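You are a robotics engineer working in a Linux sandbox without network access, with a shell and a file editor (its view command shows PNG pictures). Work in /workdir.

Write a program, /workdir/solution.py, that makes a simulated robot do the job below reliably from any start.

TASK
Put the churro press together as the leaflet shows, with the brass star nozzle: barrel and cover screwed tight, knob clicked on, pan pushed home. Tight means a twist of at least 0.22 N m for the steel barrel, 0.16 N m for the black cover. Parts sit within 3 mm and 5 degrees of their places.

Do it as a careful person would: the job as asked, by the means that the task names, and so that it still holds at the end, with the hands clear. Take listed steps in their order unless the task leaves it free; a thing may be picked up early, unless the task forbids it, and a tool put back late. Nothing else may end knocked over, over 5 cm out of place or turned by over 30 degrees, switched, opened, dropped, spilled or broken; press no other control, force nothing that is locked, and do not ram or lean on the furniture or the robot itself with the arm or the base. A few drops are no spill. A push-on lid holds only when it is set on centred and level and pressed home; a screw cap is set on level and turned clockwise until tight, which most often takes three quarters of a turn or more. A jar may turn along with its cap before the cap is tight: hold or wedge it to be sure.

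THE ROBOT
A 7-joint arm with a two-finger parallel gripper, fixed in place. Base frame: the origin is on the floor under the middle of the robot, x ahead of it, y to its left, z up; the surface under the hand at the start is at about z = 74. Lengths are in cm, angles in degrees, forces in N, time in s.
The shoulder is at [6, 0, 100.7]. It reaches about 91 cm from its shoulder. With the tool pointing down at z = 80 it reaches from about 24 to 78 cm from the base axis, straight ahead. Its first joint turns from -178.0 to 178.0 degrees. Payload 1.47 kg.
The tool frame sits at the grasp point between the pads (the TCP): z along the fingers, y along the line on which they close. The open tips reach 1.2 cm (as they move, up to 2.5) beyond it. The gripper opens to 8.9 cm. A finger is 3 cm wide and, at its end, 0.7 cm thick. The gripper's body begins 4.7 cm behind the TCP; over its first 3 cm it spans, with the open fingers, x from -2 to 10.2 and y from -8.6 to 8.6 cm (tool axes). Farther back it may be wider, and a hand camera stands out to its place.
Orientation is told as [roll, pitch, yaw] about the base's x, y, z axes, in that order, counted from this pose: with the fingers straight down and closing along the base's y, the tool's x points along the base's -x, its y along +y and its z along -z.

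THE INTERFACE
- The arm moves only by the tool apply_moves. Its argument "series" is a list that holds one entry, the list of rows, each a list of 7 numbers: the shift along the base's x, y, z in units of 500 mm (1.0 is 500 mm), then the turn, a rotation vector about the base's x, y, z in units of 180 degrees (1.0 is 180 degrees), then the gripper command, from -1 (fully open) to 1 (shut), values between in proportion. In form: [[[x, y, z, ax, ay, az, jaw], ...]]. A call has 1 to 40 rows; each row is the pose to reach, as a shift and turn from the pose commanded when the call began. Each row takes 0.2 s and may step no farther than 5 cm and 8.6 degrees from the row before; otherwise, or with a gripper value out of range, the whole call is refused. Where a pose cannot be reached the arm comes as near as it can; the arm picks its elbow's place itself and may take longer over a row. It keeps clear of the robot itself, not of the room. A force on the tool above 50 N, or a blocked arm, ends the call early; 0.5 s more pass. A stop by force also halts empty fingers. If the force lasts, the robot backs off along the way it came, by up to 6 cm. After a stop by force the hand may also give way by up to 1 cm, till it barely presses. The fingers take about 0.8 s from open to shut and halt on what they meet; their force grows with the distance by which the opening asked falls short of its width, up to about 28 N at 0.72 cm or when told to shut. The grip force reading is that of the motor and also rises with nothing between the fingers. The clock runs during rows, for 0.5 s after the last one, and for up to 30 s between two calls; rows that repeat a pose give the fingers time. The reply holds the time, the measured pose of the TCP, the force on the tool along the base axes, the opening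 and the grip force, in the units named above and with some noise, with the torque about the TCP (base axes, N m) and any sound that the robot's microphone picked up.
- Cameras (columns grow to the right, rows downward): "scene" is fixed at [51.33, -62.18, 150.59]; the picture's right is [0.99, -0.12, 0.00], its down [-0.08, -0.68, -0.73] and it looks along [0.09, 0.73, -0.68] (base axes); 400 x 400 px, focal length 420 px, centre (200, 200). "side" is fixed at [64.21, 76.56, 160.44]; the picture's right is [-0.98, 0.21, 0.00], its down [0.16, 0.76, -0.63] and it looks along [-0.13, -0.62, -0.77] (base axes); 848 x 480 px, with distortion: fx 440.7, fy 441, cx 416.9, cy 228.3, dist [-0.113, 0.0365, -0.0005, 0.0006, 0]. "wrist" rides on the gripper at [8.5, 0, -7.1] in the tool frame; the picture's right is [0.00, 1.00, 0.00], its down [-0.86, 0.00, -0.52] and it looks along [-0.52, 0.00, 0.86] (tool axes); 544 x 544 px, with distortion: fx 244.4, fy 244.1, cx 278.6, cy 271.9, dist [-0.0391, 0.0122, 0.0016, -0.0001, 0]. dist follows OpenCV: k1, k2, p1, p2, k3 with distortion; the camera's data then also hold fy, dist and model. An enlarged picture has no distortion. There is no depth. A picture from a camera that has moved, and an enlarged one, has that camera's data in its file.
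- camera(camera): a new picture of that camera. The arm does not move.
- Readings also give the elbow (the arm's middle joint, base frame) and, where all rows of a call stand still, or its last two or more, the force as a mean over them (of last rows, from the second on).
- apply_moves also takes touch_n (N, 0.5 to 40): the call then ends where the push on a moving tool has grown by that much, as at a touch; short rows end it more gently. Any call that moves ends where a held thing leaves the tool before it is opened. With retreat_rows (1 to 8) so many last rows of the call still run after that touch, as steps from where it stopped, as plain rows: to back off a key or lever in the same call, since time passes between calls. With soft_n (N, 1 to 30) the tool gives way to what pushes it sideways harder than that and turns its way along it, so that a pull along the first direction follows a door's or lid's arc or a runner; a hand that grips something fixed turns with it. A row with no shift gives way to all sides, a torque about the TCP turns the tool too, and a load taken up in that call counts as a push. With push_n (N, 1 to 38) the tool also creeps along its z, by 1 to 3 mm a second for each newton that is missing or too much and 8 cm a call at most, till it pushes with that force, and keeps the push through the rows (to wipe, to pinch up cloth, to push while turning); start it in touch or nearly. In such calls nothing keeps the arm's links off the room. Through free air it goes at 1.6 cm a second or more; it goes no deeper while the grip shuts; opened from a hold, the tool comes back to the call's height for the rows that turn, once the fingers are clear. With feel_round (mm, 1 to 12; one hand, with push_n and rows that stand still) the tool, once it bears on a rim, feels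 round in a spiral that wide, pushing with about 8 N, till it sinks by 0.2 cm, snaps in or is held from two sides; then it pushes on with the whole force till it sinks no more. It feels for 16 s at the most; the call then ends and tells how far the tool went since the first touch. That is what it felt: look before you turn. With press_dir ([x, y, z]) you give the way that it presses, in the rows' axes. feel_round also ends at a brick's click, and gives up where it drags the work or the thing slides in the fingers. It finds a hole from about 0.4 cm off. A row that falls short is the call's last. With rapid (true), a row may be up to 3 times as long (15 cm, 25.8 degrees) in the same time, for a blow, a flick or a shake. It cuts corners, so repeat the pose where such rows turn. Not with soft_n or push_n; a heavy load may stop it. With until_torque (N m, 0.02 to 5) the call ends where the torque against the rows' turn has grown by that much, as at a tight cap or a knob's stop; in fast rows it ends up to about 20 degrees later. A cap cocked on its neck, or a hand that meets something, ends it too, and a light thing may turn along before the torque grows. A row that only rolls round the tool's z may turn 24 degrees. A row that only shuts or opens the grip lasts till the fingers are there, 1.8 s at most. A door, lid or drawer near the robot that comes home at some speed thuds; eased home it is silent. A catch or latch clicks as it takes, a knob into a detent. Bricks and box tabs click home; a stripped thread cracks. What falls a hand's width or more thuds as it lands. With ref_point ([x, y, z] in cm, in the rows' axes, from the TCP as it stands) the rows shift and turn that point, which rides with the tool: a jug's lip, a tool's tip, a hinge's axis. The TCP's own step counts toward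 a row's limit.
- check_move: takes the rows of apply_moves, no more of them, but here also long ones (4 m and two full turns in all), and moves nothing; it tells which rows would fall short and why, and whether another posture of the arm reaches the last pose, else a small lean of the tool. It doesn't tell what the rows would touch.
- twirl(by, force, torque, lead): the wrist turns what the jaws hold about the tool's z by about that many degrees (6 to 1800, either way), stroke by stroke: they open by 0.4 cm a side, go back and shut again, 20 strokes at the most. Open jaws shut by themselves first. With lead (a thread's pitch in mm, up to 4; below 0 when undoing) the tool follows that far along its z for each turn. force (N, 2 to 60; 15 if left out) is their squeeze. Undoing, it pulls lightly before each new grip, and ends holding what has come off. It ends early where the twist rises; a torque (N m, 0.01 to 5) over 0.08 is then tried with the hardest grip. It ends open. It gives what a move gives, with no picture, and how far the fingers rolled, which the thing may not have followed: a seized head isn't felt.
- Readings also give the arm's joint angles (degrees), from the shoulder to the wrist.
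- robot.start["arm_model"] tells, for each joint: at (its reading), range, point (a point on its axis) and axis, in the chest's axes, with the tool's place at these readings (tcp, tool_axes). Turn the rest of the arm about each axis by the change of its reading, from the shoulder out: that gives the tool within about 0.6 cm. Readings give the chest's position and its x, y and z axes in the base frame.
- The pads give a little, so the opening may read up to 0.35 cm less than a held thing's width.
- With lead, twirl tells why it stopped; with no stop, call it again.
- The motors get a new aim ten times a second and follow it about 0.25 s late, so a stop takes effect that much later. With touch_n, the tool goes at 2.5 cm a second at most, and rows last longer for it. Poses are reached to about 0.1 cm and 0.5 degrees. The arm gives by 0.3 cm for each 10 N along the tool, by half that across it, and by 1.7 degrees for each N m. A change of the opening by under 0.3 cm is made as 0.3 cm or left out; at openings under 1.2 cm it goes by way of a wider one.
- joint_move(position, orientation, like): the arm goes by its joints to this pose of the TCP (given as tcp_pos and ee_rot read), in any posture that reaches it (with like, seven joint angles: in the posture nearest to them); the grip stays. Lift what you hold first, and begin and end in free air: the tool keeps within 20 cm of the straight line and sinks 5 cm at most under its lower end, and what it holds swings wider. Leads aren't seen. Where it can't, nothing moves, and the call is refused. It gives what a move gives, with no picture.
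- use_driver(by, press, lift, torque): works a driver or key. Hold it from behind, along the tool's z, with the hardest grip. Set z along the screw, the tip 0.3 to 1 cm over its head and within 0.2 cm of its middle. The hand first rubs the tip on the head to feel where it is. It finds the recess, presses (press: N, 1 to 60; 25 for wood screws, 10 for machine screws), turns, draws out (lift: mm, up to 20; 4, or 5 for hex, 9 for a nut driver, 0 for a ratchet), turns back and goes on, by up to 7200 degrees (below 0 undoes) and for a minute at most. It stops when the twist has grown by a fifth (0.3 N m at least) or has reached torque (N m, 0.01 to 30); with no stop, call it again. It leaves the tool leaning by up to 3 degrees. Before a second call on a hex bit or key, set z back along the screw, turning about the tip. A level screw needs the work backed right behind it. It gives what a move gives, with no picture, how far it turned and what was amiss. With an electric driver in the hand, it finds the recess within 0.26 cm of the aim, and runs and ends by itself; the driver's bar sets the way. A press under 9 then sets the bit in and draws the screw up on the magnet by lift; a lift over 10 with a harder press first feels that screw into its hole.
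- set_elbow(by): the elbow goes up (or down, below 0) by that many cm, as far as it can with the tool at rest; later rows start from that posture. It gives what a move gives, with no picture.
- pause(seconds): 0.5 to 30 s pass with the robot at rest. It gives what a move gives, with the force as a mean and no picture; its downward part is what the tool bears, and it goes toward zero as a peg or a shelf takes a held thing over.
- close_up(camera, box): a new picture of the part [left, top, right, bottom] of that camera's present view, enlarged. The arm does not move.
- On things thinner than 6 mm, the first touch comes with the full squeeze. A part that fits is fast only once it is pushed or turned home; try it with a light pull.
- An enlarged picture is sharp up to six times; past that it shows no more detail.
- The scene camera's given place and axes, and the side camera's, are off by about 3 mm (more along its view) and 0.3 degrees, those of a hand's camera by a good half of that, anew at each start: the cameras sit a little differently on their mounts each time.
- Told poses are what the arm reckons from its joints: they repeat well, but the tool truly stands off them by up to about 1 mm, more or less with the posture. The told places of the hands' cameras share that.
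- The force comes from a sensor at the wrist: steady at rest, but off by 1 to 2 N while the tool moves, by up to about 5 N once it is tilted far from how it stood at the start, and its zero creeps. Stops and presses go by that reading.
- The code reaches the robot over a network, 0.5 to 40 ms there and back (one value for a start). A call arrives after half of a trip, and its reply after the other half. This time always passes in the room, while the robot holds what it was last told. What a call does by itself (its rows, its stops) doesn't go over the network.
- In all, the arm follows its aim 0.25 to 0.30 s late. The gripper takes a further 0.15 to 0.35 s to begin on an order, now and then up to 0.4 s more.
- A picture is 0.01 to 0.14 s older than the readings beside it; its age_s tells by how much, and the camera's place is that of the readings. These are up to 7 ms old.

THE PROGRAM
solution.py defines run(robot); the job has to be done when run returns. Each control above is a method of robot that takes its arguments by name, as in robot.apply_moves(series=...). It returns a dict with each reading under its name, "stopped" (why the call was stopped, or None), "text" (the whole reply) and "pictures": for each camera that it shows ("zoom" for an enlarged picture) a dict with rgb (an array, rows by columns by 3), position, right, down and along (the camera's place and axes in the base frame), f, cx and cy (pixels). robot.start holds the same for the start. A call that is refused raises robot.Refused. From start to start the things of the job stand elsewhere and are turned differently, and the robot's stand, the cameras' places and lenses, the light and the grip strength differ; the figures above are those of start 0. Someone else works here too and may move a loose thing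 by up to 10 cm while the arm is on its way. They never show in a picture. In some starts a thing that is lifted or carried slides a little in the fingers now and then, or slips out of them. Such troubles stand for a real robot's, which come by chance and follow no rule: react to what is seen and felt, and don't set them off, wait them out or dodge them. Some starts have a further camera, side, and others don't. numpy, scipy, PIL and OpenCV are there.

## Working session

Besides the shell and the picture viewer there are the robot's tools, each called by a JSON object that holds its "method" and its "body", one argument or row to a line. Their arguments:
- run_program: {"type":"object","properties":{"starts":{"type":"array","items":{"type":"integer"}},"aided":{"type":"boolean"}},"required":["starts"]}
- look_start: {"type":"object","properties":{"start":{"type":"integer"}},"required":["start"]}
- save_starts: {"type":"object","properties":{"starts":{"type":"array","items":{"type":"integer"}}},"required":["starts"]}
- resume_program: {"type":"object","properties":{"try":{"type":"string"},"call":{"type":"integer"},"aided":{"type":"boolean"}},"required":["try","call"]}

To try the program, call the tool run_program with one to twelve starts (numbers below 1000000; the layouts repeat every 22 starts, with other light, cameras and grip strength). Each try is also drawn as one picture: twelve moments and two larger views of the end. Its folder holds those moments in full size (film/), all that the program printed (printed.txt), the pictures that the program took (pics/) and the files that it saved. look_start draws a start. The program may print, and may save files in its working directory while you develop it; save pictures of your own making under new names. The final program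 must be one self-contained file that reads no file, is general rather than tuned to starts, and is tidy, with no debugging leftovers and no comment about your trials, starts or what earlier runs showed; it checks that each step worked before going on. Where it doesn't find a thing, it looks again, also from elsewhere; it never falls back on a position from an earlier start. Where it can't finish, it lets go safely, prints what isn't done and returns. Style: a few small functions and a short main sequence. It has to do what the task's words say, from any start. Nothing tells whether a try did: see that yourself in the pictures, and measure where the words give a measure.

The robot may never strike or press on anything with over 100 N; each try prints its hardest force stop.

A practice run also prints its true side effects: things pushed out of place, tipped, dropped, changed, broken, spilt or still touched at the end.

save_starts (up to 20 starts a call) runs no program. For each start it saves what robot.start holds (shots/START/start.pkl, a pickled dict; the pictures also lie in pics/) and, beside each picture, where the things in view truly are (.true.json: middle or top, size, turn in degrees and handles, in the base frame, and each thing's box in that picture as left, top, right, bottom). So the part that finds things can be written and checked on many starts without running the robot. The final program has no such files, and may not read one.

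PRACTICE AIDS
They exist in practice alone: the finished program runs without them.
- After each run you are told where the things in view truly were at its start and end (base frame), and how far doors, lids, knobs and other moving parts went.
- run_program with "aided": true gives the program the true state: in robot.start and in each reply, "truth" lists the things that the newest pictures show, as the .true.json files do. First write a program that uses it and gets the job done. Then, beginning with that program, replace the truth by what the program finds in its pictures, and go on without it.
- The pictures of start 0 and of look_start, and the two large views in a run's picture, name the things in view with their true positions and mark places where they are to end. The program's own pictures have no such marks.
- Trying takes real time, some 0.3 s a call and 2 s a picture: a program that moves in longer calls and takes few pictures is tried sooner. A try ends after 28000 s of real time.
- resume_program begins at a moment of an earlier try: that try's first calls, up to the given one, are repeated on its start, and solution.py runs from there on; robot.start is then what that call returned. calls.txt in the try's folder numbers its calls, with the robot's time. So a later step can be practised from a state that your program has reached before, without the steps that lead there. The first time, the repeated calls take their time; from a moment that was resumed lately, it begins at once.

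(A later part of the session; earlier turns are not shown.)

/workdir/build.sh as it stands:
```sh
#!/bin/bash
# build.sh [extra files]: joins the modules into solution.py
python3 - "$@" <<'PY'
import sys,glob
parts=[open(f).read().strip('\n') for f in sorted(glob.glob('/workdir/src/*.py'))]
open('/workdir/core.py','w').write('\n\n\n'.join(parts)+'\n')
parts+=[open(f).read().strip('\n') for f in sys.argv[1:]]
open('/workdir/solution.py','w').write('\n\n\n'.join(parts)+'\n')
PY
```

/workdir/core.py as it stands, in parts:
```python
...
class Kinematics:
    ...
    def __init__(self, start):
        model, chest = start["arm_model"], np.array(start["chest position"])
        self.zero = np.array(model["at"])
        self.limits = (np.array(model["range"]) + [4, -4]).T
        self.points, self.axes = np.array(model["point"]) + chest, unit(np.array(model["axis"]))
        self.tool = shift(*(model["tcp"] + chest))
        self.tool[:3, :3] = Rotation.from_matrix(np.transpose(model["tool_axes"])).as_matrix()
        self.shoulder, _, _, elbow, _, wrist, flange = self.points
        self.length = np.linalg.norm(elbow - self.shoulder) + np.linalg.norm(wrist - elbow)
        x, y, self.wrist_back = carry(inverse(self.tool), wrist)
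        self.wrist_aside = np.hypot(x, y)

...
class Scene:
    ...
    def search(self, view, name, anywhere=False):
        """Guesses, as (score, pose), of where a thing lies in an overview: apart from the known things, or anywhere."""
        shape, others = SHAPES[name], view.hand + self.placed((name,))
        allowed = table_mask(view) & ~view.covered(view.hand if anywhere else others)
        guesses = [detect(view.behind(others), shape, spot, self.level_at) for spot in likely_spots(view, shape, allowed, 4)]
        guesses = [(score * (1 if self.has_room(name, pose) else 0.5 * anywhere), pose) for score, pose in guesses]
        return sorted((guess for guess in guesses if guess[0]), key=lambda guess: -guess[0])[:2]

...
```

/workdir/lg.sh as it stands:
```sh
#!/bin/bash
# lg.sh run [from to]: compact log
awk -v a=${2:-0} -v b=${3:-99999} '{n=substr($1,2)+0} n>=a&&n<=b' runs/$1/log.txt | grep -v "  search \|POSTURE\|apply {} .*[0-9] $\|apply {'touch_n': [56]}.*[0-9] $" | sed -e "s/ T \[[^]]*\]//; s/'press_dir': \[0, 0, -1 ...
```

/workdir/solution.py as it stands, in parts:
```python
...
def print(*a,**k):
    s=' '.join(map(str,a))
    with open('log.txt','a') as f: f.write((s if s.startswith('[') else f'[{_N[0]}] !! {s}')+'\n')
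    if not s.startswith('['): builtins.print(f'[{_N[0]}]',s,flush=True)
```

```bash
cd /workdir && ./build.sh && cmp core.py solution.py && python3 - <<'E'
import ast,collections,re
src=open('solution.py').read(); t=ast.parse(src)
names=collections.Counter(re.findall(r'[A-Za-z_]\w*',src))
defs=set()
for n in ast.walk(t):
    if isinstance(n,(ast.FunctionDef,ast.ClassDef)): defs.add(n.name)
    if isinstance(n,ast.Name) and isinstance(n.ctx,ast.Store): defs.add(n.id)
    if isinstance(n,ast.Attribute) and isinstance(n.ctx,ast.Store): defs.add(n.attr)
    if isinstance(n,(ast.Import,ast.ImportFrom)): defs|={(a.asname or a.name) for a in n.names}
print('once:',[d for d in defs if names[d]<2])
for f in ast.walk(t):
    if isinstance(f,ast.FunctionDef):
        st={n.id for n in ast.walk(f) if isinstance(n,ast.Name) and isinstance(n.ctx,ast.Store)}|{a.arg for a in f.args.args}
        ld={n.id for n in ast.walk(f) if isinstance(n,ast.Name) and isinstance(n.ctx,ast.Load)}
        if st-ld-{'_','self'}: print(f.name,'unused',st-ld-{'_','self'})
        if f.end_lineno-f.lineno>26: print(f.name,f.end_lineno-f.lineno+1,'lines')
L=src.split('\n'); print(len(L),'lines; longest',max(map(len,L)),sum(len(l)>125 for l in L))
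print([l for l in L if re.search(r'open\(|pickle|truth|start \d|trial|debug|TODO',l)])
E
grep -n "#" solution.py
```

```text
once: ['flange']
__init__ unused {'flange'}
1775 lines; longest 132 10
[]
26:# ---------------------------------------------------------------- geometry
242:# ---------------------------------------------------------------- the things
244:# Tones: middle and spread of log(red / green), log(blue / green), log(brightness), all against the table's.
272:# The stand's frame: on the table under the boss, with x the way in which the pan goes in.
291:    width: float  # between the pads
292:    grips: tuple  # points by which it may be taken
293:    mate: tuple  # what it is lined up with: name, shape and height over that thing's foot
294:    entry: float  # height of its foot over the table where it meets the press
295:    seat: float  # the same once it is set on
296:    home: float  # the same once it is pressed or screwed down
297:    twist: float = 0.0  # N m with which it is screwed down
298:    leans: range = range(-170, 181, 10)  # of the tool against the part's axis
299:    rolls: tuple = (0,)  # by which the tool may be askew to it
300:    tumbles: tuple = ()  # leans in which it is let go just over the table when it has to be turned over
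319:# ---------------------------------------------------------------- the arm
501:# ---------------------------------------------------------------- pictures
503:# How far a pose may be off: shifts and turns.
807:# ---------------------------------------------------------------- what is where
811:FAINT, FAIR = 0.18, 0.28  # scores of a match
812:ROUGH, SURE, EXACT = 0.62, 0.78, 0.86  # agreements of a fit
813:SLIDE = 4.5  # how far a part may slide in the fingers
978:# ---------------------------------------------------------------- planning
982:HOVER = 4.0  # over the table, before a part is set down
983:PUSH = 5.0  # how far a part is pushed that cannot be taken
1174:# ---------------------------------------------------------------- moving about
1176:STRAY = 10  # how far a loose thing may have been moved unseen
1177:# Views of a thing: degrees round it, counted from the far side, and the slant.
1392:# ---------------------------------------------------------------- taking and putting
1560:# ---------------------------------------------------------------- fitting
1716:# ---------------------------------------------------------------- the job
1718:TRIES = 15  # moves for one part; a search in vain uses up a third of them
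```

```bash
cd /workdir && sed -i 's/elbow, _, wrist, flange = self.points/elbow, _, wrist, _ = self.points/' src/c_arm.py && ./build.sh && cmp core.py solution.py && python3 -c "import solution" && rm -rf src_v56 && cp -r src src_v56 && md5sum solution.py
```

```text
7487068d8afb7fdf770cfa3f25fee13c  solution.py
```

{"method": "run_program", "body": {
  "starts": [86,87,88,89,90,91,92,93,94,95,96,97]
}}

```text
start 86: the program ran to its end; ended at 1107 s after 540 calls; force stops 0; side effects: none; picture: runs/056_start86/film.png
truly, at the start (base frame, cm): brass star nozzle middle [65.0, 9.2, 76.2], turned -67.0 degrees; orange gasket middle [83.8, 9.9, 74.5], turned -9.0 degrees; white plunger middle [50.3, 2.6, 80.5], turned -107.0 degrees; wooden palm disc middle [54.6, -12.5, 74.7], turned 133.0 degrees; steel drip pan middle [59.8, -32.2, 74.9], turned -105.0 degrees; steel barrel middle [47.4, 21.7, 76.8], turned -131.0 degrees; black cover middle [76.7, -6.4, 74.8], turned 141.0 degrees; red knob middle [79.1, -17.9, 75.1], turned 127.0 degrees
truly, at the end (base frame, cm): brass star nozzle middle [71.0, 10.0, 80.8], turned -167.0 degrees; orange gasket middle [71.1, 10.0, 81.9], turned -72.0 degrees; white plunger middle [71.0, 10.0, 88.9], turned -94.0 degrees; wooden palm disc middle [71.1, 10.0, 93.6], turned 160.0 degrees; steel drip pan middle [69.0, 10.0, 75.5], turned 90.0 degrees; steel barrel middle [71.0, 10.0, 85.1], turned -168.0 degrees; black cover middle [71.0, 10.0, 89.6], turned 158.0 degrees; red knob middle [71.0, 10.0, 95.5], turned 157.0 degrees; plain steel nozzle middle [63.0, 28.2, 76.0], turned -90.0 degrees; nozzle block middle [63.0, 32.0, 75.3], turned -90.0 degrees
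Setback: the pan does not go home.
The churro press is put together.

start 87: the program ran to its end; ended at 899 s after 431 calls; force stops 0; side effects: none; picture: runs/056_start87/film.png
truly, at the start (base frame, cm): brass star nozzle middle [64.5, 37.9, 75.6], turned -21.0 degrees; orange gasket middle [57.5, -16.8, 74.5], turned 142.0 degrees; white plunger middle [70.7, -25.2, 80.5], turned -157.0 degrees; wooden palm disc middle [77.6, -3.6, 74.7], turned -6.0 degrees; steel drip pan middle [76.0, -13.6, 74.9], turned -1.0 degrees; steel barrel middle [67.1, 27.0, 76.8], turned 110.0 degrees; black cover middle [48.6, -21.6, 74.8], turned -105.0 degrees; red knob middle [63.6, -39.8, 75.1], turned 142.0 degrees
truly, at the end (base frame, cm): brass star nozzle middle [65.9, 0.0, 80.8], turned -50.0 degrees; orange gasket middle [66.0, 0.0, 81.9], turned 160.0 degrees; white plunger middle [66.0, 0.0, 88.9], turned -142.0 degrees; wooden palm disc middle [66.0, 0.0, 93.6], turned -51.0 degrees; steel drip pan middle [64.0, 0.0, 75.5], turned 90.0 degrees; steel barrel middle [66.0, 0.0, 85.1], turned 170.0 degrees; black cover middle [66.0, 0.0, 89.6], turned -71.0 degrees; red knob middle [66.0, 0.0, 95.5], turned 172.0 degrees; plain steel nozzle middle [58.0, 18.2, 76.0], turned -90.0 degrees; nozzle block middle [58.0, 22.0, 75.3], turned -90.0 degrees
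Setback: the pan is not where it was.
The churro press is put together.

start 88: the program ran to its end; ended at 978 s after 502 calls; force stops 0; side effects: none; picture: runs/056_start88/film.png
truly, at the start (base frame, cm): brass star nozzle middle [55.3, 50.2, 75.6], turned 137.0 degrees; orange gasket middle [76.7, 12.5, 74.5], turned 154.0 degrees; white plunger middle [59.1, -27.2, 80.5], turned -50.0 degrees; wooden palm disc middle [55.0, 19.8, 74.7], turned 4.0 degrees; steel drip pan middle [55.4, -7.2, 74.9], turned -111.0 degrees; steel barrel middle [70.1, 24.2, 76.8], turned -139.0 degrees; black cover middle [68.2, -5.4, 74.8], turned -55.0 degrees; red knob middle [48.1, 19.0, 75.1], turned -101.0 degrees; plain steel nozzle middle [58.0, 28.2, 76.0], turned -90.0 degrees; nozzle block middle [58.0, 32.0, 75.3], turned -90.0 degrees
truly, at the end (base frame, cm): brass star nozzle middle [65.9, 10.0, 80.8], turned 107.0 degrees; orange gasket middle [66.0, 10.0, 81.9], turned 124.0 degrees; white plunger middle [66.0, 10.0, 88.9], turned 3.0 degrees; wooden palm disc middle [66.0, 10.0, 93.6], turned 14.0 degrees; steel drip pan middle [64.0, 10.0, 75.5], turned 90.0 degrees; steel barrel middle [66.0, 10.0, 85.1], turned -169.0 degrees; black cover middle [66.0, 10.0, 89.6], turned -3.0 degrees; red knob middle [66.0, 10.0, 95.5], turned -130.0 degrees; plain steel nozzle middle [58.0, 28.2, 76.0], turned -90.0 degrees; nozzle block middle [58.0, 32.0, 75.3], turned -90.0 degrees
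Setback: the arm was stopped on its way: the held thing left the tool; the commanded pose is now the measured one.
Setback: the gasket is not where it was.
Setback: the arm was stopped on its way: the held thing left the tool; the commanded pose is now the measured one.
Setback: the arm was stopped on its way: the held thing left the tool; the commanded pose is now the measured one.
The churro press is put together.

start 89: the program ran to its end; ended at 971 s after 489 calls; force stops 0; side effects: none; picture: runs/056_start89/film.png
truly, at the start (base frame, cm): brass star nozzle middle [47.3, 22.4, 75.6], turned -85.0 degrees; orange gasket middle [81.3, 12.5, 74.5], turned 65.0 degrees; white plunger middle [53.8, 6.1, 80.5], turned 155.0 degrees; wooden palm disc middle [82.0, 21.2, 74.7], turned -84.0 degrees; steel drip pan middle [68.6, -1.8, 74.9], turned 93.0 degrees; steel barrel middle [74.4, 37.8, 76.8], turned 72.0 degrees; black cover middle [45.1, -6.0, 74.8], turned -82.0 degrees; red knob middle [65.6, -25.8, 75.1], turned 30.0 degrees
truly, at the end (base frame, cm): brass star nozzle middle [71.0, 14.9, 80.8], turned -100.0 degrees; orange gasket middle [71.1, 15.0, 81.9], turned 121.0 degrees; white plunger middle [71.0, 15.0, 88.9], turned 169.0 degrees; wooden palm disc middle [71.0, 15.0, 93.6], turned -140.0 degrees; steel drip pan middle [69.0, 15.0, 75.5], turned -90.0 degrees; steel barrel middle [71.0, 15.0, 85.1], turned 115.0 degrees; black cover middle [71.0, 15.0, 89.6], turned -56.0 degrees; red knob middle [71.0, 15.0, 95.5], turned 61.0 degrees; plain steel nozzle middle [63.0, 33.2, 76.0], turned -90.0 degrees; nozzle block middle [63.0, 37.0, 75.3], turned -90.0 degrees
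Setback: the arm was stopped on its way: the held thing left the tool; the commanded pose is now the measured one.
The churro press is put together.

start 90: the program ran to its end; ended at 1038 s after 544 calls; force stops 0; side effects: none; picture: runs/056_start90/film.png
truly, at the start (base frame, cm): brass star nozzle middle [79.7, 27.8, 75.6], turned 100.0 degrees; orange gasket middle [81.6, 9.3, 74.5], turned 123.0 degrees; white plunger middle [63.7, -20.1, 80.5], turned -114.0 degrees; wooden palm disc middle [53.1, -16.8, 74.7], turned 164.0 degrees; steel drip pan middle [47.7, -36.3, 74.9], turned 115.0 degrees; steel barrel middle [68.1, 15.3, 76.8], turned 159.0 degrees; black cover middle [40.8, -17.9, 74.8], turned -37.0 degrees; red knob middle [48.6, 2.6, 75.1], turned -76.0 degrees; plain steel nozzle middle [58.0, 18.2, 76.0], turned -90.0 degrees; nozzle block middle [58.0, 22.0, 75.3], turned -90.0 degrees
truly, at the end (base frame, cm): brass star nozzle middle [66.0, 0.0, 80.8], turned -4.0 degrees; orange gasket middle [66.0, 0.0, 81.9], turned -177.0 degrees; white plunger middle [66.0, 0.0, 88.9], turned -99.0 degrees; wooden palm disc middle [66.1, 0.0, 93.6], turned 173.0 degrees; steel drip pan middle [64.0, 0.1, 75.5], turned 90.0 degrees; steel barrel middle [66.0, 0.0, 85.1], turned -103.0 degrees; black cover middle [66.0, 0.0, 89.6], turned -5.0 degrees; red knob middle [66.0, 0.0, 95.5], turned -76.0 degrees; plain steel nozzle middle [57.9, 18.3, 76.0], turned -92.0 degrees; nozzle block middle [58.0, 22.1, 75.3], turned -90.0 degrees
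Setback: the nozzle has slipped.
Setback: the arm was stopped on its way: the held thing left the tool; the commanded pose is now the measured one.
Setback: the arm was stopped on its way: the held thing left the tool; the commanded pose is now the measured one.
The churro press is put together.

start 91: the program ran to its end; ended at 1129 s after 604 calls; force stops 0; side effects: none; picture: runs/056_start91/film.png
truly, at the start (base frame, cm): brass star nozzle middle [46.9, 23.0, 75.6], turned -72.0 degrees; orange gasket middle [65.1, 50.1, 74.5], turned 46.0 degrees; white plunger middle [69.3, 24.2, 80.5], turned -170.0 degrees; wooden palm disc middle [44.2, -6.0, 74.7], turned 124.0 degrees; steel drip pan middle [68.3, -6.6, 74.9], turned 16.0 degrees; steel barrel middle [65.4, 36.4, 76.8], turned -91.0 degrees; black cover middle [79.4, 1.5, 74.8], turned 79.0 degrees; red knob middle [59.3, -23.3, 75.1], turned 157.0 degrees; plain steel nozzle middle [58.0, 28.2, 76.0], turned -90.0 degrees; nozzle block middle [58.0, 32.0, 75.3], turned -90.0 degrees
truly, at the end (base frame, cm): brass star nozzle middle [66.0, 10.0, 80.8], turned -81.0 degrees; orange gasket middle [66.1, 10.0, 81.9], turned 98.0 degrees; white plunger middle [66.0, 10.0, 88.9], turned -168.0 degrees; wooden palm disc middle [66.1, 10.0, 93.6], turned 154.0 degrees; steel drip pan middle [64.0, 10.0, 75.5], turned -90.0 degrees; steel barrel middle [66.0, 10.0, 85.1], turned -114.0 degrees; black cover middle [66.0, 10.0, 89.6], turned 68.0 degrees; red knob middle [66.0, 10.0, 95.5], turned -174.0 degrees; plain steel nozzle middle [58.0, 28.2, 76.0], turned -90.0 degrees; nozzle block middle [58.0, 32.0, 75.3], turned -90.0 degrees
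Setback: the arm was stopped on its way: the held thing left the tool; the commanded pose is now the measured one.
Setback: the arm was stopped on its way: the held thing left the tool; the commanded pose is now the measured one.
Setback: the arm was stopped on its way: the held thing left the tool; the commanded pose is now the measured one.
Setback: the barrel is not where it was.
The churro press is put together.

start 92: the program ran to its end; ended at 785 s after 382 calls; force stops 0; side effects: none; picture: runs/056_start92/film.png
truly, at the start (base frame, cm): brass star nozzle middle [60.3, 29.3, 75.6], turned 57.0 degrees; orange gasket middle [74.0, 3.2, 74.5], turned -47.0 degrees; white plunger middle [81.1, 25.8, 80.5], turned -134.0 degrees; wooden palm disc middle [52.5, 9.7, 74.7], turned 170.0 degrees; steel drip pan middle [56.4, -2.8, 74.9], turned 149.0 degrees; steel barrel middle [73.4, 43.0, 76.8], turned -8.0 degrees; black cover middle [74.5, -16.4, 74.8], turned -74.0 degrees; red knob middle [70.8, 9.9, 75.1], turned -3.0 degrees; plain steel nozzle middle [58.0, 38.2, 76.0], turned -90.0 degrees; nozzle block middle [58.0, 42.0, 75.3], turned -90.0 degrees
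truly, at the end (base frame, cm): brass star nozzle middle [66.0, 19.9, 80.8], turned 88.0 degrees; orange gasket middle [66.0, 20.0, 81.9], turned -34.0 degrees; white plunger middle [66.0, 20.0, 88.9], turned -134.0 degrees; wooden palm disc middle [66.1, 20.0, 93.6], turned 140.0 degrees; steel drip pan middle [64.0, 20.0, 75.5], turned -91.0 degrees; steel barrel middle [66.0, 20.0, 85.1], turned 179.0 degrees; black cover middle [66.0, 20.0, 89.6], turned -35.0 degrees; red knob middle [66.0, 20.0, 95.5], turned 85.0 degrees; plain steel nozzle middle [58.0, 38.2, 76.0], turned -90.0 degrees; nozzle block middle [58.0, 42.0, 75.3], turned -90.0 degrees
The churro press is put together.

start 93: the program ran to its end; ended at 815 s after 391 calls; force stops 0; side effects: none; picture: runs/056_start93/film.png
truly, at the start (base frame, cm): brass star nozzle middle [38.0, 13.3, 75.6], turned 3.0 degrees; orange gasket middle [67.1, -8.8, 74.5], turned 107.0 degrees; white plunger middle [77.7, -17.6, 80.5], turned -34.0 degrees; wooden palm disc middle [52.2, -6.3, 74.7], turned 114.0 degrees; steel drip pan middle [56.6, -32.5, 74.9], turned 86.0 degrees; steel barrel middle [74.1, 17.3, 76.8], turned -38.0 degrees; black cover middle [77.2, -6.4, 74.8], turned 11.0 degrees; red knob middle [59.0, -19.2, 75.1], turned 76.0 degrees; plain steel nozzle middle [58.0, 23.2, 76.0], turned -90.0 degrees
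truly, at the end (base frame, cm): brass star nozzle middle [65.9, 5.0, 80.8], turned -5.0 degrees; orange gasket middle [66.0, 5.0, 81.9], turned 104.0 degrees; white plunger middle [66.0, 5.0, 88.9], turned -18.0 degrees; wooden palm disc middle [66.0, 5.0, 93.6], turned 68.0 degrees; steel drip pan middle [64.0, 5.0, 75.5], turned -90.0 degrees; steel barrel middle [66.0, 5.0, 85.1], turned 83.0 degrees; black cover middle [66.0, 5.0, 89.6], turned 7.0 degrees; red knob middle [66.0, 5.0, 95.5], turned 94.0 degrees; plain steel nozzle middle [58.0, 23.2, 76.0], turned -90.0 degrees; nozzle block middle [58.0, 27.0, 75.3], turned -90.0 degrees
The churro press is put together.

start 94: the program ran to its end; ended at 912 s after 426 calls; force stops 0; side effects: none; picture: runs/056_start94/film.png
truly, at the start (base frame, cm): brass star nozzle middle [59.5, 6.4, 76.2], turned -152.0 degrees; orange gasket middle [73.4, 18.9, 74.5], turned -154.0 degrees; white plunger middle [66.4, -12.7, 80.5], turned -144.0 degrees; wooden palm disc middle [75.9, 9.2, 74.7], turned 78.0 degrees; steel drip pan middle [78.6, -32.7, 74.9], turned 104.0 degrees; steel barrel middle [69.2, 35.0, 76.8], turned 62.0 degrees; black cover middle [57.1, -7.5, 74.8], turned 108.0 degrees; red knob middle [74.3, -21.0, 75.1], turned -136.0 degrees; plain steel nozzle middle [58.0, 23.2, 76.0], turned -90.0 degrees; nozzle block middle [58.0, 27.0, 75.3], turned -90.0 degrees
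truly, at the end (base frame, cm): brass star nozzle middle [66.0, 4.9, 80.8], turned -149.0 degrees; orange gasket middle [66.0, 4.9, 81.9], turned -173.0 degrees; white plunger middle [66.0, 5.0, 88.9], turned -130.0 degrees; wooden palm disc middle [66.0, 4.9, 93.6], turned 46.0 degrees; steel drip pan middle [64.0, 4.9, 75.5], turned 90.0 degrees; steel barrel middle [66.0, 5.0, 85.1], turned 168.0 degrees; black cover middle [66.0, 5.0, 89.6], turned 157.0 degrees; red knob middle [66.0, 5.0, 95.5], turned -119.0 degrees; plain steel nozzle middle [58.0, 23.2, 76.0], turned -90.0 degrees; nozzle block middle [58.0, 27.0, 75.3], turned -90.0 degrees
The churro press is put together.

start 95: the program ran to its end; ended at 976 s after 501 calls; force stops 0; side effects: none; picture: runs/056_start95/film.png
truly, at the start (base frame, cm): brass star nozzle middle [57.3, 39.6, 75.6], turned -38.0 degrees; orange gasket middle [47.2, 25.1, 74.5], turned -72.0 degrees; white plunger middle [69.6, -15.9, 80.5], turned 61.0 degrees; wooden palm disc middle [69.8, -24.5, 74.7], turned -138.0 degrees; steel drip pan middle [55.7, -34.1, 74.9], turned 46.0 degrees; steel barrel middle [74.4, 23.8, 76.8], turned 56.0 degrees; black cover middle [66.5, -39.2, 74.8], turned 100.0 degrees; red knob middle [52.8, -20.8, 75.1], turned 59.0 degrees; plain steel nozzle middle [58.0, 18.2, 76.0], turned -90.0 degrees; nozzle block middle [58.0, 22.0, 75.3], turned -90.0 degrees
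truly, at the end (base frame, cm): brass star nozzle middle [65.9, -0.1, 80.8], turned -58.0 degrees; orange gasket middle [66.0, -0.1, 81.9], turned -102.0 degrees; white plunger middle [66.0, 0.0, 88.9], turned 76.0 degrees; wooden palm disc middle [66.0, 0.0, 93.6], turned -124.0 degrees; steel drip pan middle [64.0, 0.0, 75.5], turned 90.0 degrees; steel barrel middle [66.0, 0.0, 85.1], turned 173.0 degrees; black cover middle [66.0, 0.0, 89.6], turned 156.0 degrees; red knob middle [66.0, 0.0, 95.5], turned 83.0 degrees; plain steel nozzle middle [58.0, 18.2, 76.0], turned -90.0 degrees; nozzle block middle [58.0, 22.0, 75.3], turned -90.0 degrees
Setback: the arm was stopped on its way: the held thing left the tool; the commanded pose is now the measured one.
The churro press is put together.

start 96: the program ran to its end; ended at 913 s after 407 calls; force stops 0; side effects: none; picture: runs/056_start96/film.png
truly, at the start (base frame, cm): brass star nozzle middle [65.1, 14.1, 76.2], turned 178.0 degrees; orange gasket middle [79.4, 1.0, 74.5], turned 22.0 degrees; white plunger middle [69.4, -17.3, 80.5], turned 110.0 degrees; wooden palm disc middle [54.9, 25.0, 74.7], turned 86.0 degrees; steel drip pan middle [67.7, 0.9, 74.9], turned 100.0 degrees; steel barrel middle [78.7, 39.1, 76.8], turned 149.0 degrees; black cover middle [49.3, 10.6, 74.8], turned -110.0 degrees; red knob middle [55.1, -13.0, 75.1], turned -88.0 degrees; plain steel nozzle middle [63.0, 33.2, 76.0], turned -90.0 degrees
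truly, at the end (base frame, cm): brass star nozzle middle [71.0, 14.9, 80.8], turned -167.0 degrees; orange gasket middle [71.0, 14.9, 81.9], turned -27.0 degrees; white plunger middle [71.0, 14.9, 88.9], turned 141.0 degrees; wooden palm disc middle [71.0, 14.9, 93.6], turned 101.0 degrees; steel drip pan middle [69.0, 15.0, 75.5], turned -90.0 degrees; steel barrel middle [71.0, 15.0, 85.1], turned -31.0 degrees; black cover middle [71.0, 15.0, 89.6], turned -105.0 degrees; red knob middle [71.0, 14.9, 95.5], turned -57.0 degrees; plain steel nozzle middle [63.0, 33.2, 76.0], turned -90.0 degrees; nozzle block middle [63.0, 37.0, 75.3], turned -90.0 degrees
The churro press is put together.

start 97: the program ran to its end; ended at 877 s after 460 calls; force stops 0; side effects: none; picture: runs/056_start97/film.png
truly, at the start (base frame, cm): brass star nozzle middle [65.4, 10.5, 75.5], turned 11.0 degrees; orange gasket middle [68.7, 2.2, 74.5], turned 171.0 degrees; white plunger middle [74.4, -24.7, 80.5], turned -177.0 degrees; wooden palm disc middle [54.8, 0.6, 74.7], turned -64.0 degrees; steel drip pan middle [43.6, -4.7, 74.9], turned -56.0 degrees; steel barrel middle [68.8, 57.8, 76.8], turned -172.0 degrees; black cover middle [75.6, 11.8, 74.8], turned -100.0 degrees; red knob middle [48.1, -18.5, 75.1], turned 109.0 degrees
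truly, at the end (base frame, cm): brass star nozzle middle [66.0, 19.9, 80.8], turned -51.0 degrees; orange gasket middle [66.1, 20.0, 81.9], turned -160.0 degrees; white plunger middle [66.0, 20.0, 88.9], turned -151.0 degrees; wooden palm disc middle [66.0, 20.0, 93.6], turned -54.0 degrees; steel drip pan middle [64.0, 20.0, 75.5], turned 90.0 degrees; steel barrel middle [66.0, 20.0, 85.1], turned 111.0 degrees; black cover middle [66.0, 20.0, 89.6], turned -19.0 degrees; red knob middle [66.0, 20.0, 95.5], turned 149.0 degrees; plain steel nozzle middle [58.2, 38.2, 76.0], turned -92.0 degrees; nozzle block middle [58.5, 42.0, 75.3], turned -93.0 degrees
Setback: the arm was stopped on its way: the held thing left the tool; the commanded pose is now the measured one.
Setback: the arm was stopped on its way: the held thing left the tool; the commanded pose is now the measured one.
The churro press is put together.
```

```bash
cd /workdir && ls runs/056_start86; head -c 600 runs/056_start86/calls.txt; echo; grep -i "twirl" runs/056_start8[67]/calls.txt | cut -c1-260; cat runs/056_start86/printed.txt; echo; grep -h "twirl" runs/055_start7[468]/log.txt | cut -c1-260
```

```text
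calls.txt
film
film.png
pics
printed.txt
solution.py
1 2.1 s joint_move
2 4.1 s joint_move
3 5.6 s pause
4 5.6 s camera
5 7.8 s joint_move
6 9.3 s pause
7 9.3 s camera
8 10.4 s joint_move
9 12.4 s joint_move
10 13.9 s pause
11 13.9 s camera
12 33.7 s joint_move
13 34.8 s joint_move
14 36.3 s pause
15 36.3 s camera
16 39.0 s joint_move
17 40.5 s pause
18 40.5 s camera
19 42.7 s joint_move
20 43.9 s joint_move
21 45.2 s joint_move
22 46.7 s pause
23 46.7 s camera
24 78.7 s joint_move
25 79.8 s joint_move
26 81.3 s pause
27 81.3 s camera
28 83.9 s joint_move
29 85.4 s pause
30 85.4 s camera
31 87.9 s joint_move
32 89.7 s joint_move
33 91.2 s pause

runs/056_start86/calls.txt:277 555.4 s twirl
runs/056_start86/calls.txt:278 593.5 s twirl
runs/056_start86/calls.txt:340 731.3 s twirl
runs/056_start86/calls.txt:341 768.6 s twirl
runs/056_start87/calls.txt:167 316.7 s twirl
runs/056_start87/calls.txt:168 354.3 s twirl
runs/056_start87/calls.txt:232 507.8 s twirl
runs/056_start87/calls.txt:233 544.4 s twirl
Setback: the pan does not go home.
The churro press is put together.

[209] twirl {'by': 720, 'torque': 0.3, 'lead': 2.0} [70.98 15.   88.71] F [-0.2  0.1  0.2] T [-0.01 -0.03  0.  ] gap 7.28 0.1 fingers rolled: 720.0 | strokes: 6
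[210] twirl {'by': 720, 'torque': 0.3, 'lead': 2.0} [71.05 15.04 88.55] F [0.1 0.5 0.2] T [-0.08  0.01 -0.01] gap 7.28 0.1 fingers rolled: 354.0 | strokes: 5 | stopped: the twist at the wrist rose to the torque asked for
[360] twirl {'by': 720, 'torque': 0.22, 'lead': 2.0} [70.97 14.98 91.3 ] F [ 0.2 -0.4  0.5] T [0.06 0.03 0.  ] gap 7.15 0.0 fingers rolled: 720.0 | strokes: 6
[361] twirl {'by': 720, 'torque': 0.22, 'lead': 2.0} [71.   15.03 91.2 ] F [ 0.5 -0.2  0.2] T [0.03 0.09 0.  ] gap 7.2 0.0 fingers rolled: 347.0 | strokes: 5 | stopped: the twist at the wrist rose to the torque asked for
[208] twirl {'by': 720, 'torque': 0.3, 'lead': 2.0} [66.03 10.   88.72] F [-0.4 -0.3 -0.2] T [ 0.05 -0.06  0.  ] gap 7.45 0.2 fingers rolled: 720.0 | strokes: 5
[209] twirl {'by': 720, 'torque': 0.3, 'lead': 2.0} [66.02 10.07 88.52] F [-0.3 -0.7  0. ] T [ 0.11 -0.04 -0.01] gap 7.45 0.0 fingers rolled: 308.0 | strokes: 4 | stopped: the twist at the wrist rose to the torque asked for
[385] twirl {'by': 720, 'torque': 0.22, 'lead': 2.0} [65.99  9.99 91.39] F [-0.8 -0.3 -0.6] T [ 0.06 -0.12  0.  ] gap 7.13 0.0 fingers rolled: 720.0 | strokes: 5
[386] twirl {'by': 720, 'torque': 0.22, 'lead': 2.0} [65.98  9.99 91.3 ] F [-0.9 -0.3 -0.9] T [ 0.06 -0.14  0.  ] gap 7.16 0.1 fingers rolled: 339.0 | strokes: 4 | stopped: the twist at the wrist rose to the torque asked for
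[220] twirl {'by': 720, 'torque': 0.3, 'lead': 2.0} [65.99 -0.03 88.59] F [-0.3  0.3  0.2] T [-0.07 -0.05  0.01] gap 7.29 0.1 fingers rolled: 720.0 | strokes: 5
[221] twirl {'by': 720, 'torque': 0.3, 'lead': 2.0} [66.   -0.03 88.4 ] F [-0.3  0.1  0.2] T [-0.04 -0.05  0.02] gap 7.33 0.1 fingers rolled: 309.0 | strokes: 4 | stopped: the twist at the wrist rose to the torque asked for
[284] twirl {'by': 720, 'torque': 0.22, 'lead': 2.0} [66.06  0.06 91.32] F [-0.1  0.2  0.2] T [-0.06 -0.01  0.  ] gap 7.18 0.0 fingers rolled: 720.0 | strokes: 5
[285] twirl {'by': 720, 'torque': 0.22, 'lead': 2.0} [66.01 -0.06 91.2 ] F [0.  0.4 0.2] T [-0.08 -0.01 -0.01] gap 7.03 0.0 fingers rolled: 309.0 | strokes: 4 | stopped: the twist at the wrist rose to the torque asked for
```

View /workdir/runs/056_start97/film.png

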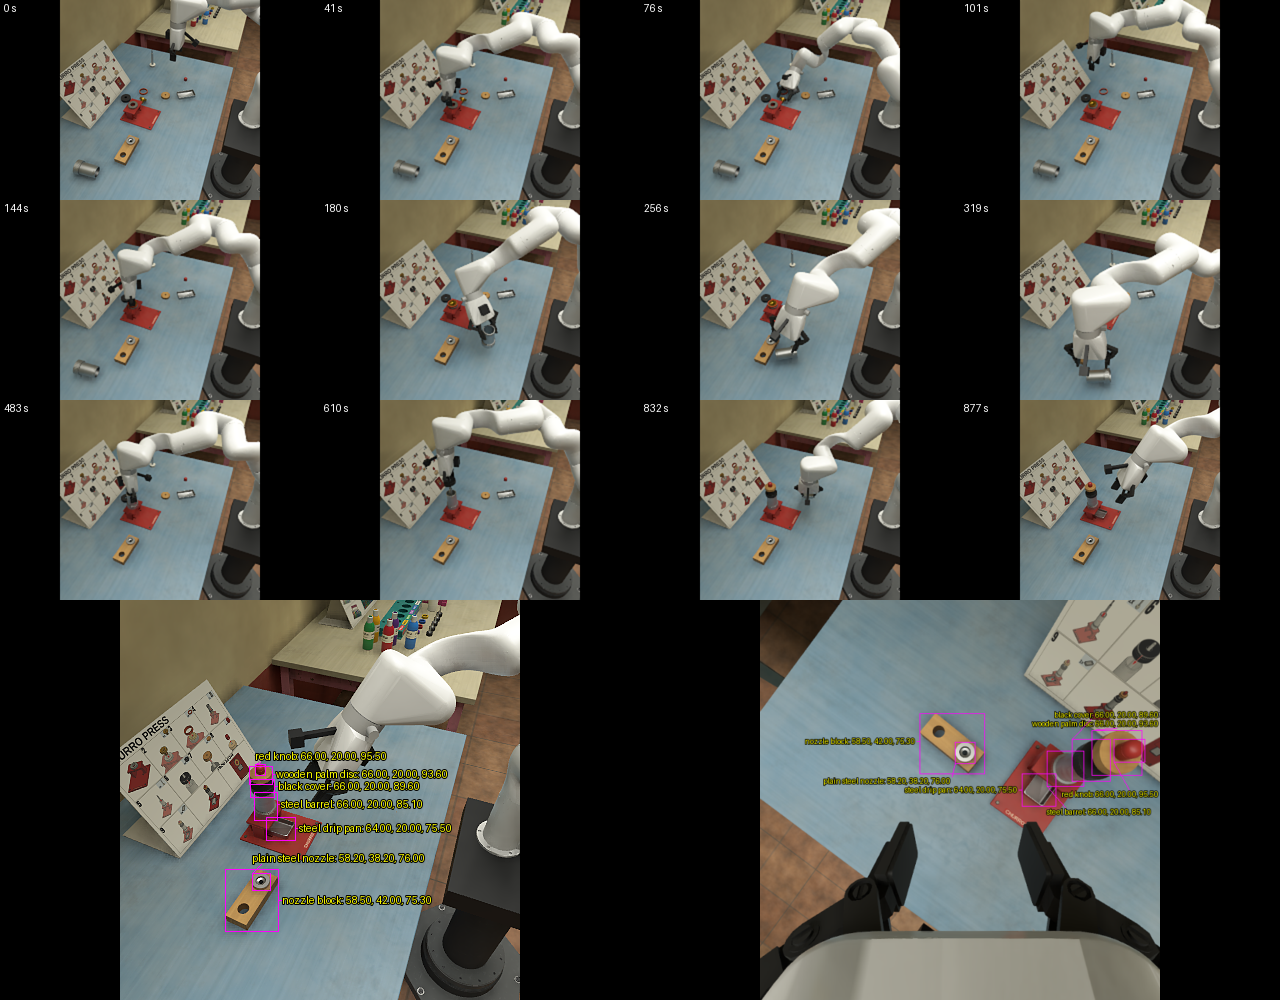

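```bash
cd /workdir && cp solution.py final_v56.py && ./build.sh x_log.py
```

```text
(no output)
```

{"method": "run_program", "body": {
  "starts": [86,87]
}}

```text
start 86: the program ran to its end; ended at 991 s after 479 calls; force stops 0; side effects: none; picture: runs/057_start86/film.png
truly, at the start (base frame, cm): brass star nozzle middle [65.0, 9.2, 76.2], turned -67.0 degrees; orange gasket middle [83.8, 9.9, 74.5], turned -9.0 degrees; white plunger middle [50.3, 2.6, 80.5], turned -107.0 degrees; wooden palm disc middle [54.6, -12.5, 74.7], turned 133.0 degrees; steel drip pan middle [59.8, -32.2, 74.9], turned -105.0 degrees; steel barrel middle [47.4, 21.7, 76.8], turned -131.0 degrees; black cover middle [76.7, -6.4, 74.8], turned 141.0 degrees; red knob middle [79.1, -17.9, 75.1], turned 127.0 degrees
truly, at the end (base frame, cm): brass star nozzle middle [70.9, 10.0, 80.8], turned -50.0 degrees; orange gasket middle [71.0, 10.0, 81.9], turned 60.0 degrees; white plunger middle [71.0, 10.0, 88.9], turned -91.0 degrees; wooden palm disc middle [71.0, 10.0, 93.6], turned 163.0 degrees; steel drip pan middle [69.0, 10.1, 75.5], turned 90.0 degrees; steel barrel middle [71.0, 10.0, 85.1], turned -156.0 degrees; black cover middle [71.0, 10.0, 89.6], turned 159.0 degrees; red knob middle [71.0, 10.0, 95.5], turned 157.0 degrees; plain steel nozzle middle [63.0, 28.2, 76.0], turned -90.0 degrees; nozzle block middle [63.0, 32.0, 75.3], turned -90.0 degrees
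[479] The churro press is put together.

start 87: the program ran to its end; ended at 787 s after 386 calls; force stops 0; side effects: none; picture: runs/057_start87/film.png
truly, at the start (base frame, cm): brass star nozzle middle [64.5, 37.9, 75.6], turned -21.0 degrees; orange gasket middle [57.5, -16.8, 74.5], turned 142.0 degrees; white plunger middle [70.7, -25.2, 80.5], turned -157.0 degrees; wooden palm disc middle [77.6, -3.6, 74.7], turned -6.0 degrees; steel drip pan middle [76.0, -13.6, 74.9], turned -1.0 degrees; steel barrel middle [67.1, 27.0, 76.8], turned 110.0 degrees; black cover middle [48.6, -21.6, 74.8], turned -105.0 degrees; red knob middle [63.6, -39.8, 75.1], turned 142.0 degrees
truly, at the end (base frame, cm): brass star nozzle middle [65.9, 0.0, 80.8], turned -51.0 degrees; orange gasket middle [66.0, 0.0, 81.9], turned 157.0 degrees; white plunger middle [66.0, -0.1, 88.9], turned -141.0 degrees; wooden palm disc middle [66.0, 0.0, 93.6], turned -51.0 degrees; steel drip pan middle [64.0, -0.1, 75.5], turned 90.0 degrees; steel barrel middle [66.0, 0.0, 85.1], turned 174.0 degrees; black cover middle [66.0, 0.0, 89.6], turned -71.0 degrees; red knob middle [66.0, -0.1, 95.5], turned 171.0 degrees; plain steel nozzle middle [58.0, 18.2, 76.0], turned -90.0 degrees; nozzle block middle [58.0, 22.0, 75.3], turned -90.0 degrees
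[386] The churro press is put together.
```

```bash
cd /workdir && cp final_v56.py solution.py; sed -n 425,540p runs/056_start86/calls.txt | awk '{printf "%s:%s ",$1,substr($4,1,5)}'; echo; ls runs/056_start86/pics | tail -50 | tr '\n' ' '; ./lg.sh 057_start86 455 480
```

```text
425:apply 426:apply 427:joint 428:joint 429:joint 430:joint 431:pause 432:close 433:close 434:apply 435:apply 436:apply 437:apply 438:joint 439:pause 440:apply 441:camer 442:close 443:joint 444:pause 445:close 446:joint 447:joint 448:pause 449:close 450:apply 451:joint 452:joint 453:pause 454:close 455:apply 456:apply 457:apply 458:apply 459:apply 460:joint 461:joint 462:joint 463:joint 464:joint 465:joint 466:pause 467:close 468:close 469:apply 470:apply 471:apply 472:apply 473:apply 474:apply 475:apply 476:apply 477:apply 478:apply 479:apply 480:apply 481:pause 482:close 483:close 484:apply 485:apply 486:joint 487:joint 488:joint 489:joint 490:pause 491:apply 492:apply 493:apply 494:apply 495:pause 496:joint 497:joint 498:pause 499:apply 500:camer 501:close 502:joint 503:pause 504:close 505:joint 506:joint 507:pause 508:close 509:apply 510:joint 511:joint 512:pause 513:close 514:apply 515:apply 516:apply 517:apply 518:apply 519:joint 520:joint 521:joint 522:joint 523:pause 524:close 525:close 526:apply 527:apply 528:apply 529:apply 530:apply 531:apply 532:apply 533:apply 534:apply 535:apply 536:close 537:joint 538:joint 539:pause 540:camer 
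436_zoom.json 436_zoom.png 452_zoom.json 452_zoom.png 457_wrist.json 457_wrist.png 458_zoom.json 458_zoom.png 462_zoom.json 462_zoom.png 474_zoom.json 474_zoom.png 475_zoom.json 475_zoom.png 483_wrist.json 483_wrist.png 484_zoom.json 484_zoom.png 487_zoom.json 487_zoom.png 491_zoom.json 491_zoom.png 496_zoom.json 496_zoom.png 510_zoom.json 510_zoom.png 511_zoom.json 511_zoom.png 525_zoom.json 525_zoom.png 526_zoom.json 526_zoom.png 544_wrist.json 544_wrist.png 545_zoom.json 545_zoom.png 548_zoom.json 548_zoom.png 552_zoom.json 552_zoom.png 558_zoom.json 558_zoom.png 569_zoom.json 569_zoom.png 570_zoom.json 570_zoom.png 581_zoom.json 581_zoom.png 585_wrist.json 585_wrist.png [455] apply {'touch_n': 15} [ 55.91 -14.98 79.78] F [-0.3 -1. -1.1] gap 5.39 28.0 
[455] == fit pan cpu 180 t 950.5
[463] measure pan held 1.05 at [60.05 10. 77.97] d [-0.23 0.01 -0.03] turn [ 0.46 -0.18 -0.21]
[464] SLID? pan 0.96 d [-0.2 0.02 -0.05] turn [ 0.31 -0.12 -0.4 ]
[466] apply {'touch_n': 2} [57.91 9.91 77.41] F [-0.2 -1.1 -0.4] gap 5.39 27.8 TOUCH
[467] apply {'touch_n': 8} [58.1 10.02 77.65] F [-0.1 -1. -1. ] gap 5.39 27.7 
[468] apply {'touch_n': 8} [58.42 9.89 77.62] F [-0.1 -0.7 -1.1] gap 5.39 27.4 
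[469] apply {'touch_n': 3} [59.36 9.93 77.59] F [-0.1 -0.8 -1.2] gap 5.39 27.6 
[470] apply {'touch_n': 8} [64.37 9.96 77.62] F [-0.4 -0.7 -1.1] gap 5.39 27.2 
[471] apply {'touch_n': 2} [64.45 9.96 77.39] F [ 0. -0.7 -0.4] gap 5.39 27.4 TOUCH
[472] apply {'touch_n': 5} [65.08 10. 77.41] F [-1.1 -1.1 -0.3] gap 5.39 27.7 TOUCH
[472] slide_in foot [-1.99 0.03 0.68]
[475] measure pan 0.94 at [69.02 9.97 74.68] d [-0.05 -0.03 0.08] turn [-0.51 0.54 -0.47]
[479] !! The churro press is put together.
```

```bash
cd /workdir && cat > solution.py <<'E'
def run(robot):
    print(robot.start["text"][:420].replace("\n"," | "))
E
python3 -c "
import cv2,numpy as np
cv2.imwrite('v/a.jpg',np.hstack([cv2.resize(cv2.imread(f'runs/056_start86/pics/{n}_zoom.png'),(480,480)) for n in (510,525,569)]))"; sed -n 466,484p runs/056_start86/calls.txt | tr '\n' ';'
```

```text
466 965.9 s pause;467 965.9 s close_up;468 966.0 s close_up;469 969.3 s apply_moves;470 971.7 s apply_moves;471 972.9 s apply_moves;472 973.8 s apply_moves;473 975.3 s apply_moves;474 976.4 s apply_moves;475 977.4 s apply_moves;476 982.2 s apply_moves;477 988.1 s apply_moves;478 989.7 s apply_moves;479 991.4 s apply_moves;480 993.3 s apply_moves;481 995.3 s pause;482 995.3 s close_up;483 995.5 s close_up;484 1000.7 s apply_moves;
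```

{"method": "resume_program", "body": {
  "try": "056_start86",
  "call": 480
}}

```text
start 86: the program ran to its end; ended at 993 s after 0 calls; force stops 0; side effects: ch pan is still touched; picture: runs/058_start86/film.png
truly, at the start (base frame, cm): brass star nozzle middle [65.0, 9.2, 76.2], turned -67.0 degrees; orange gasket middle [83.8, 9.9, 74.5], turned -9.0 degrees; white plunger middle [50.3, 2.6, 80.5], turned -107.0 degrees; wooden palm disc middle [54.6, -12.5, 74.7], turned 133.0 degrees; steel drip pan middle [59.8, -32.2, 74.9], turned -105.0 degrees; steel barrel middle [47.4, 21.7, 76.8], turned -131.0 degrees; black cover middle [76.7, -6.4, 74.8], turned 141.0 degrees; red knob middle [79.1, -17.9, 75.1], turned 127.0 degrees
truly, at the end (base frame, cm): brass star nozzle middle [71.0, 10.0, 80.8], turned -167.0 degrees; orange gasket middle [71.1, 10.0, 81.9], turned -72.0 degrees; white plunger middle [71.0, 10.0, 88.9], turned -94.0 degrees; wooden palm disc middle [71.1, 10.0, 93.6], turned 160.0 degrees; steel drip pan middle [69.0, 9.9, 75.5], turned 90.0 degrees; steel barrel middle [71.0, 10.0, 85.1], turned -168.0 degrees; black cover middle [71.0, 10.0, 89.6], turned 158.0 degrees; red knob middle [71.0, 10.0, 95.5], turned 157.0 degrees; plain steel nozzle middle [63.0, 28.2, 76.0], turned -90.0 degrees; nozzle block middle [63.0, 32.0, 75.3], turned -90.0 degrees; leaflet middle [101.0, 3.4, 87.3], turned -95.0 degrees
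time: 993.3 | tcp_pos: [65.05, 9.87, 77.38] | ee_rot: [-0.1, -19.8, 0.0] | ft_force: [-0.9, -0.8, -1.0] | ft_torque: [0.14, -0.1, 0.04] | finger_gap: 5.39 | gripper_force: 27.9 | joint angles: [5.3, 31.5, 3.5, 115.9, -19.9, 13.8, -153.5] | elbow: [25.71, 2.1, 122.9] | joints allow a turn about the tool's z of: [360.0, -50.0] | chest position: [-0.01, 0.01, 100.7] | chest axes: [[1.0, 0.0, 0.0], [0.0, 1.0, 0.0], [0.0, 0.0, 1.0]] | stopped in
```

View /workdir/v/a.jpg

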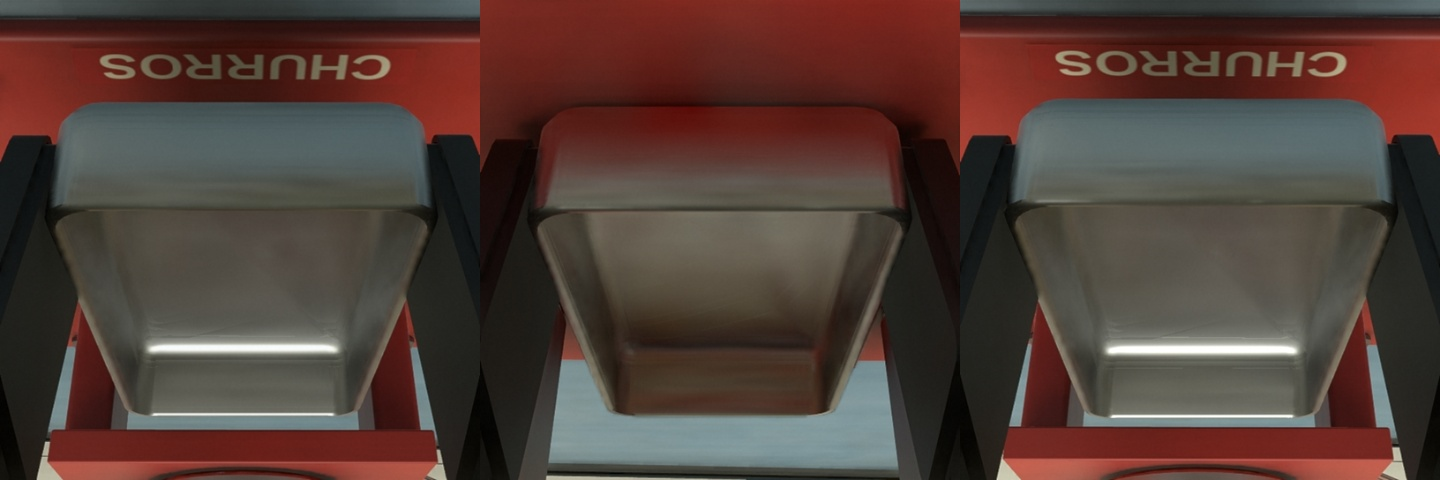

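{"method": "resume_program", "body": {
  "try": "056_start86",
  "call": 470
}}

```text
start 86: the program ran to its end; ended at 972 s after 0 calls; force stops 0; side effects: ch pan is still touched; picture: runs/059_start86/film.png
truly, at the start (base frame, cm): brass star nozzle middle [65.0, 9.2, 76.2], turned -67.0 degrees; orange gasket middle [83.8, 9.9, 74.5], turned -9.0 degrees; white plunger middle [50.3, 2.6, 80.5], turned -107.0 degrees; wooden palm disc middle [54.6, -12.5, 74.7], turned 133.0 degrees; steel drip pan middle [59.8, -32.2, 74.9], turned -105.0 degrees; steel barrel middle [47.4, 21.7, 76.8], turned -131.0 degrees; black cover middle [76.7, -6.4, 74.8], turned 141.0 degrees; red knob middle [79.1, -17.9, 75.1], turned 127.0 degrees
truly, at the end (base frame, cm): brass star nozzle middle [71.0, 10.0, 80.8], turned -167.0 degrees; orange gasket middle [71.1, 10.0, 81.9], turned -72.0 degrees; white plunger middle [71.0, 10.0, 88.9], turned -94.0 degrees; wooden palm disc middle [71.1, 10.0, 93.6], turned 160.0 degrees; steel drip pan middle [62.2, 10.1, 75.5], turned 90.0 degrees; steel barrel middle [71.0, 10.0, 85.1], turned -168.0 degrees; black cover middle [71.0, 10.0, 89.6], turned 158.0 degrees; red knob middle [71.0, 10.0, 95.5], turned 157.0 degrees; plain steel nozzle middle [63.0, 28.2, 76.0], turned -90.0 degrees; nozzle block middle [63.0, 32.0, 75.3], turned -90.0 degrees; leaflet middle [101.0, 3.4, 87.3], turned -95.0 degrees
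time: 971.7 | tcp_pos: [58.23, 10.0, 77.39] | ee_rot: [0.3, -20.0, 0.1] | ft_force: [-0.2, -0.7, -0.5] | ft_torque: [0.11, -0.1, 0.04] | finger_gap: 5.39 | gripper_force: 27.9 | joint angles: [10.0, 22.7, -0.9, 131.4, -21.6, 6.6, -149.9] | elbow: [21.91, 2.7, 125.7] | joints allow a turn about the tool's z of: [360.0, -60.0] | chest position: [-0.01, 0.01, 100.7] | chest axes: [[1.0, 0.0, 0.0], [0.0, 1.0, 0.0], [0.0, 0.0, 1.0]] | stopped in
```

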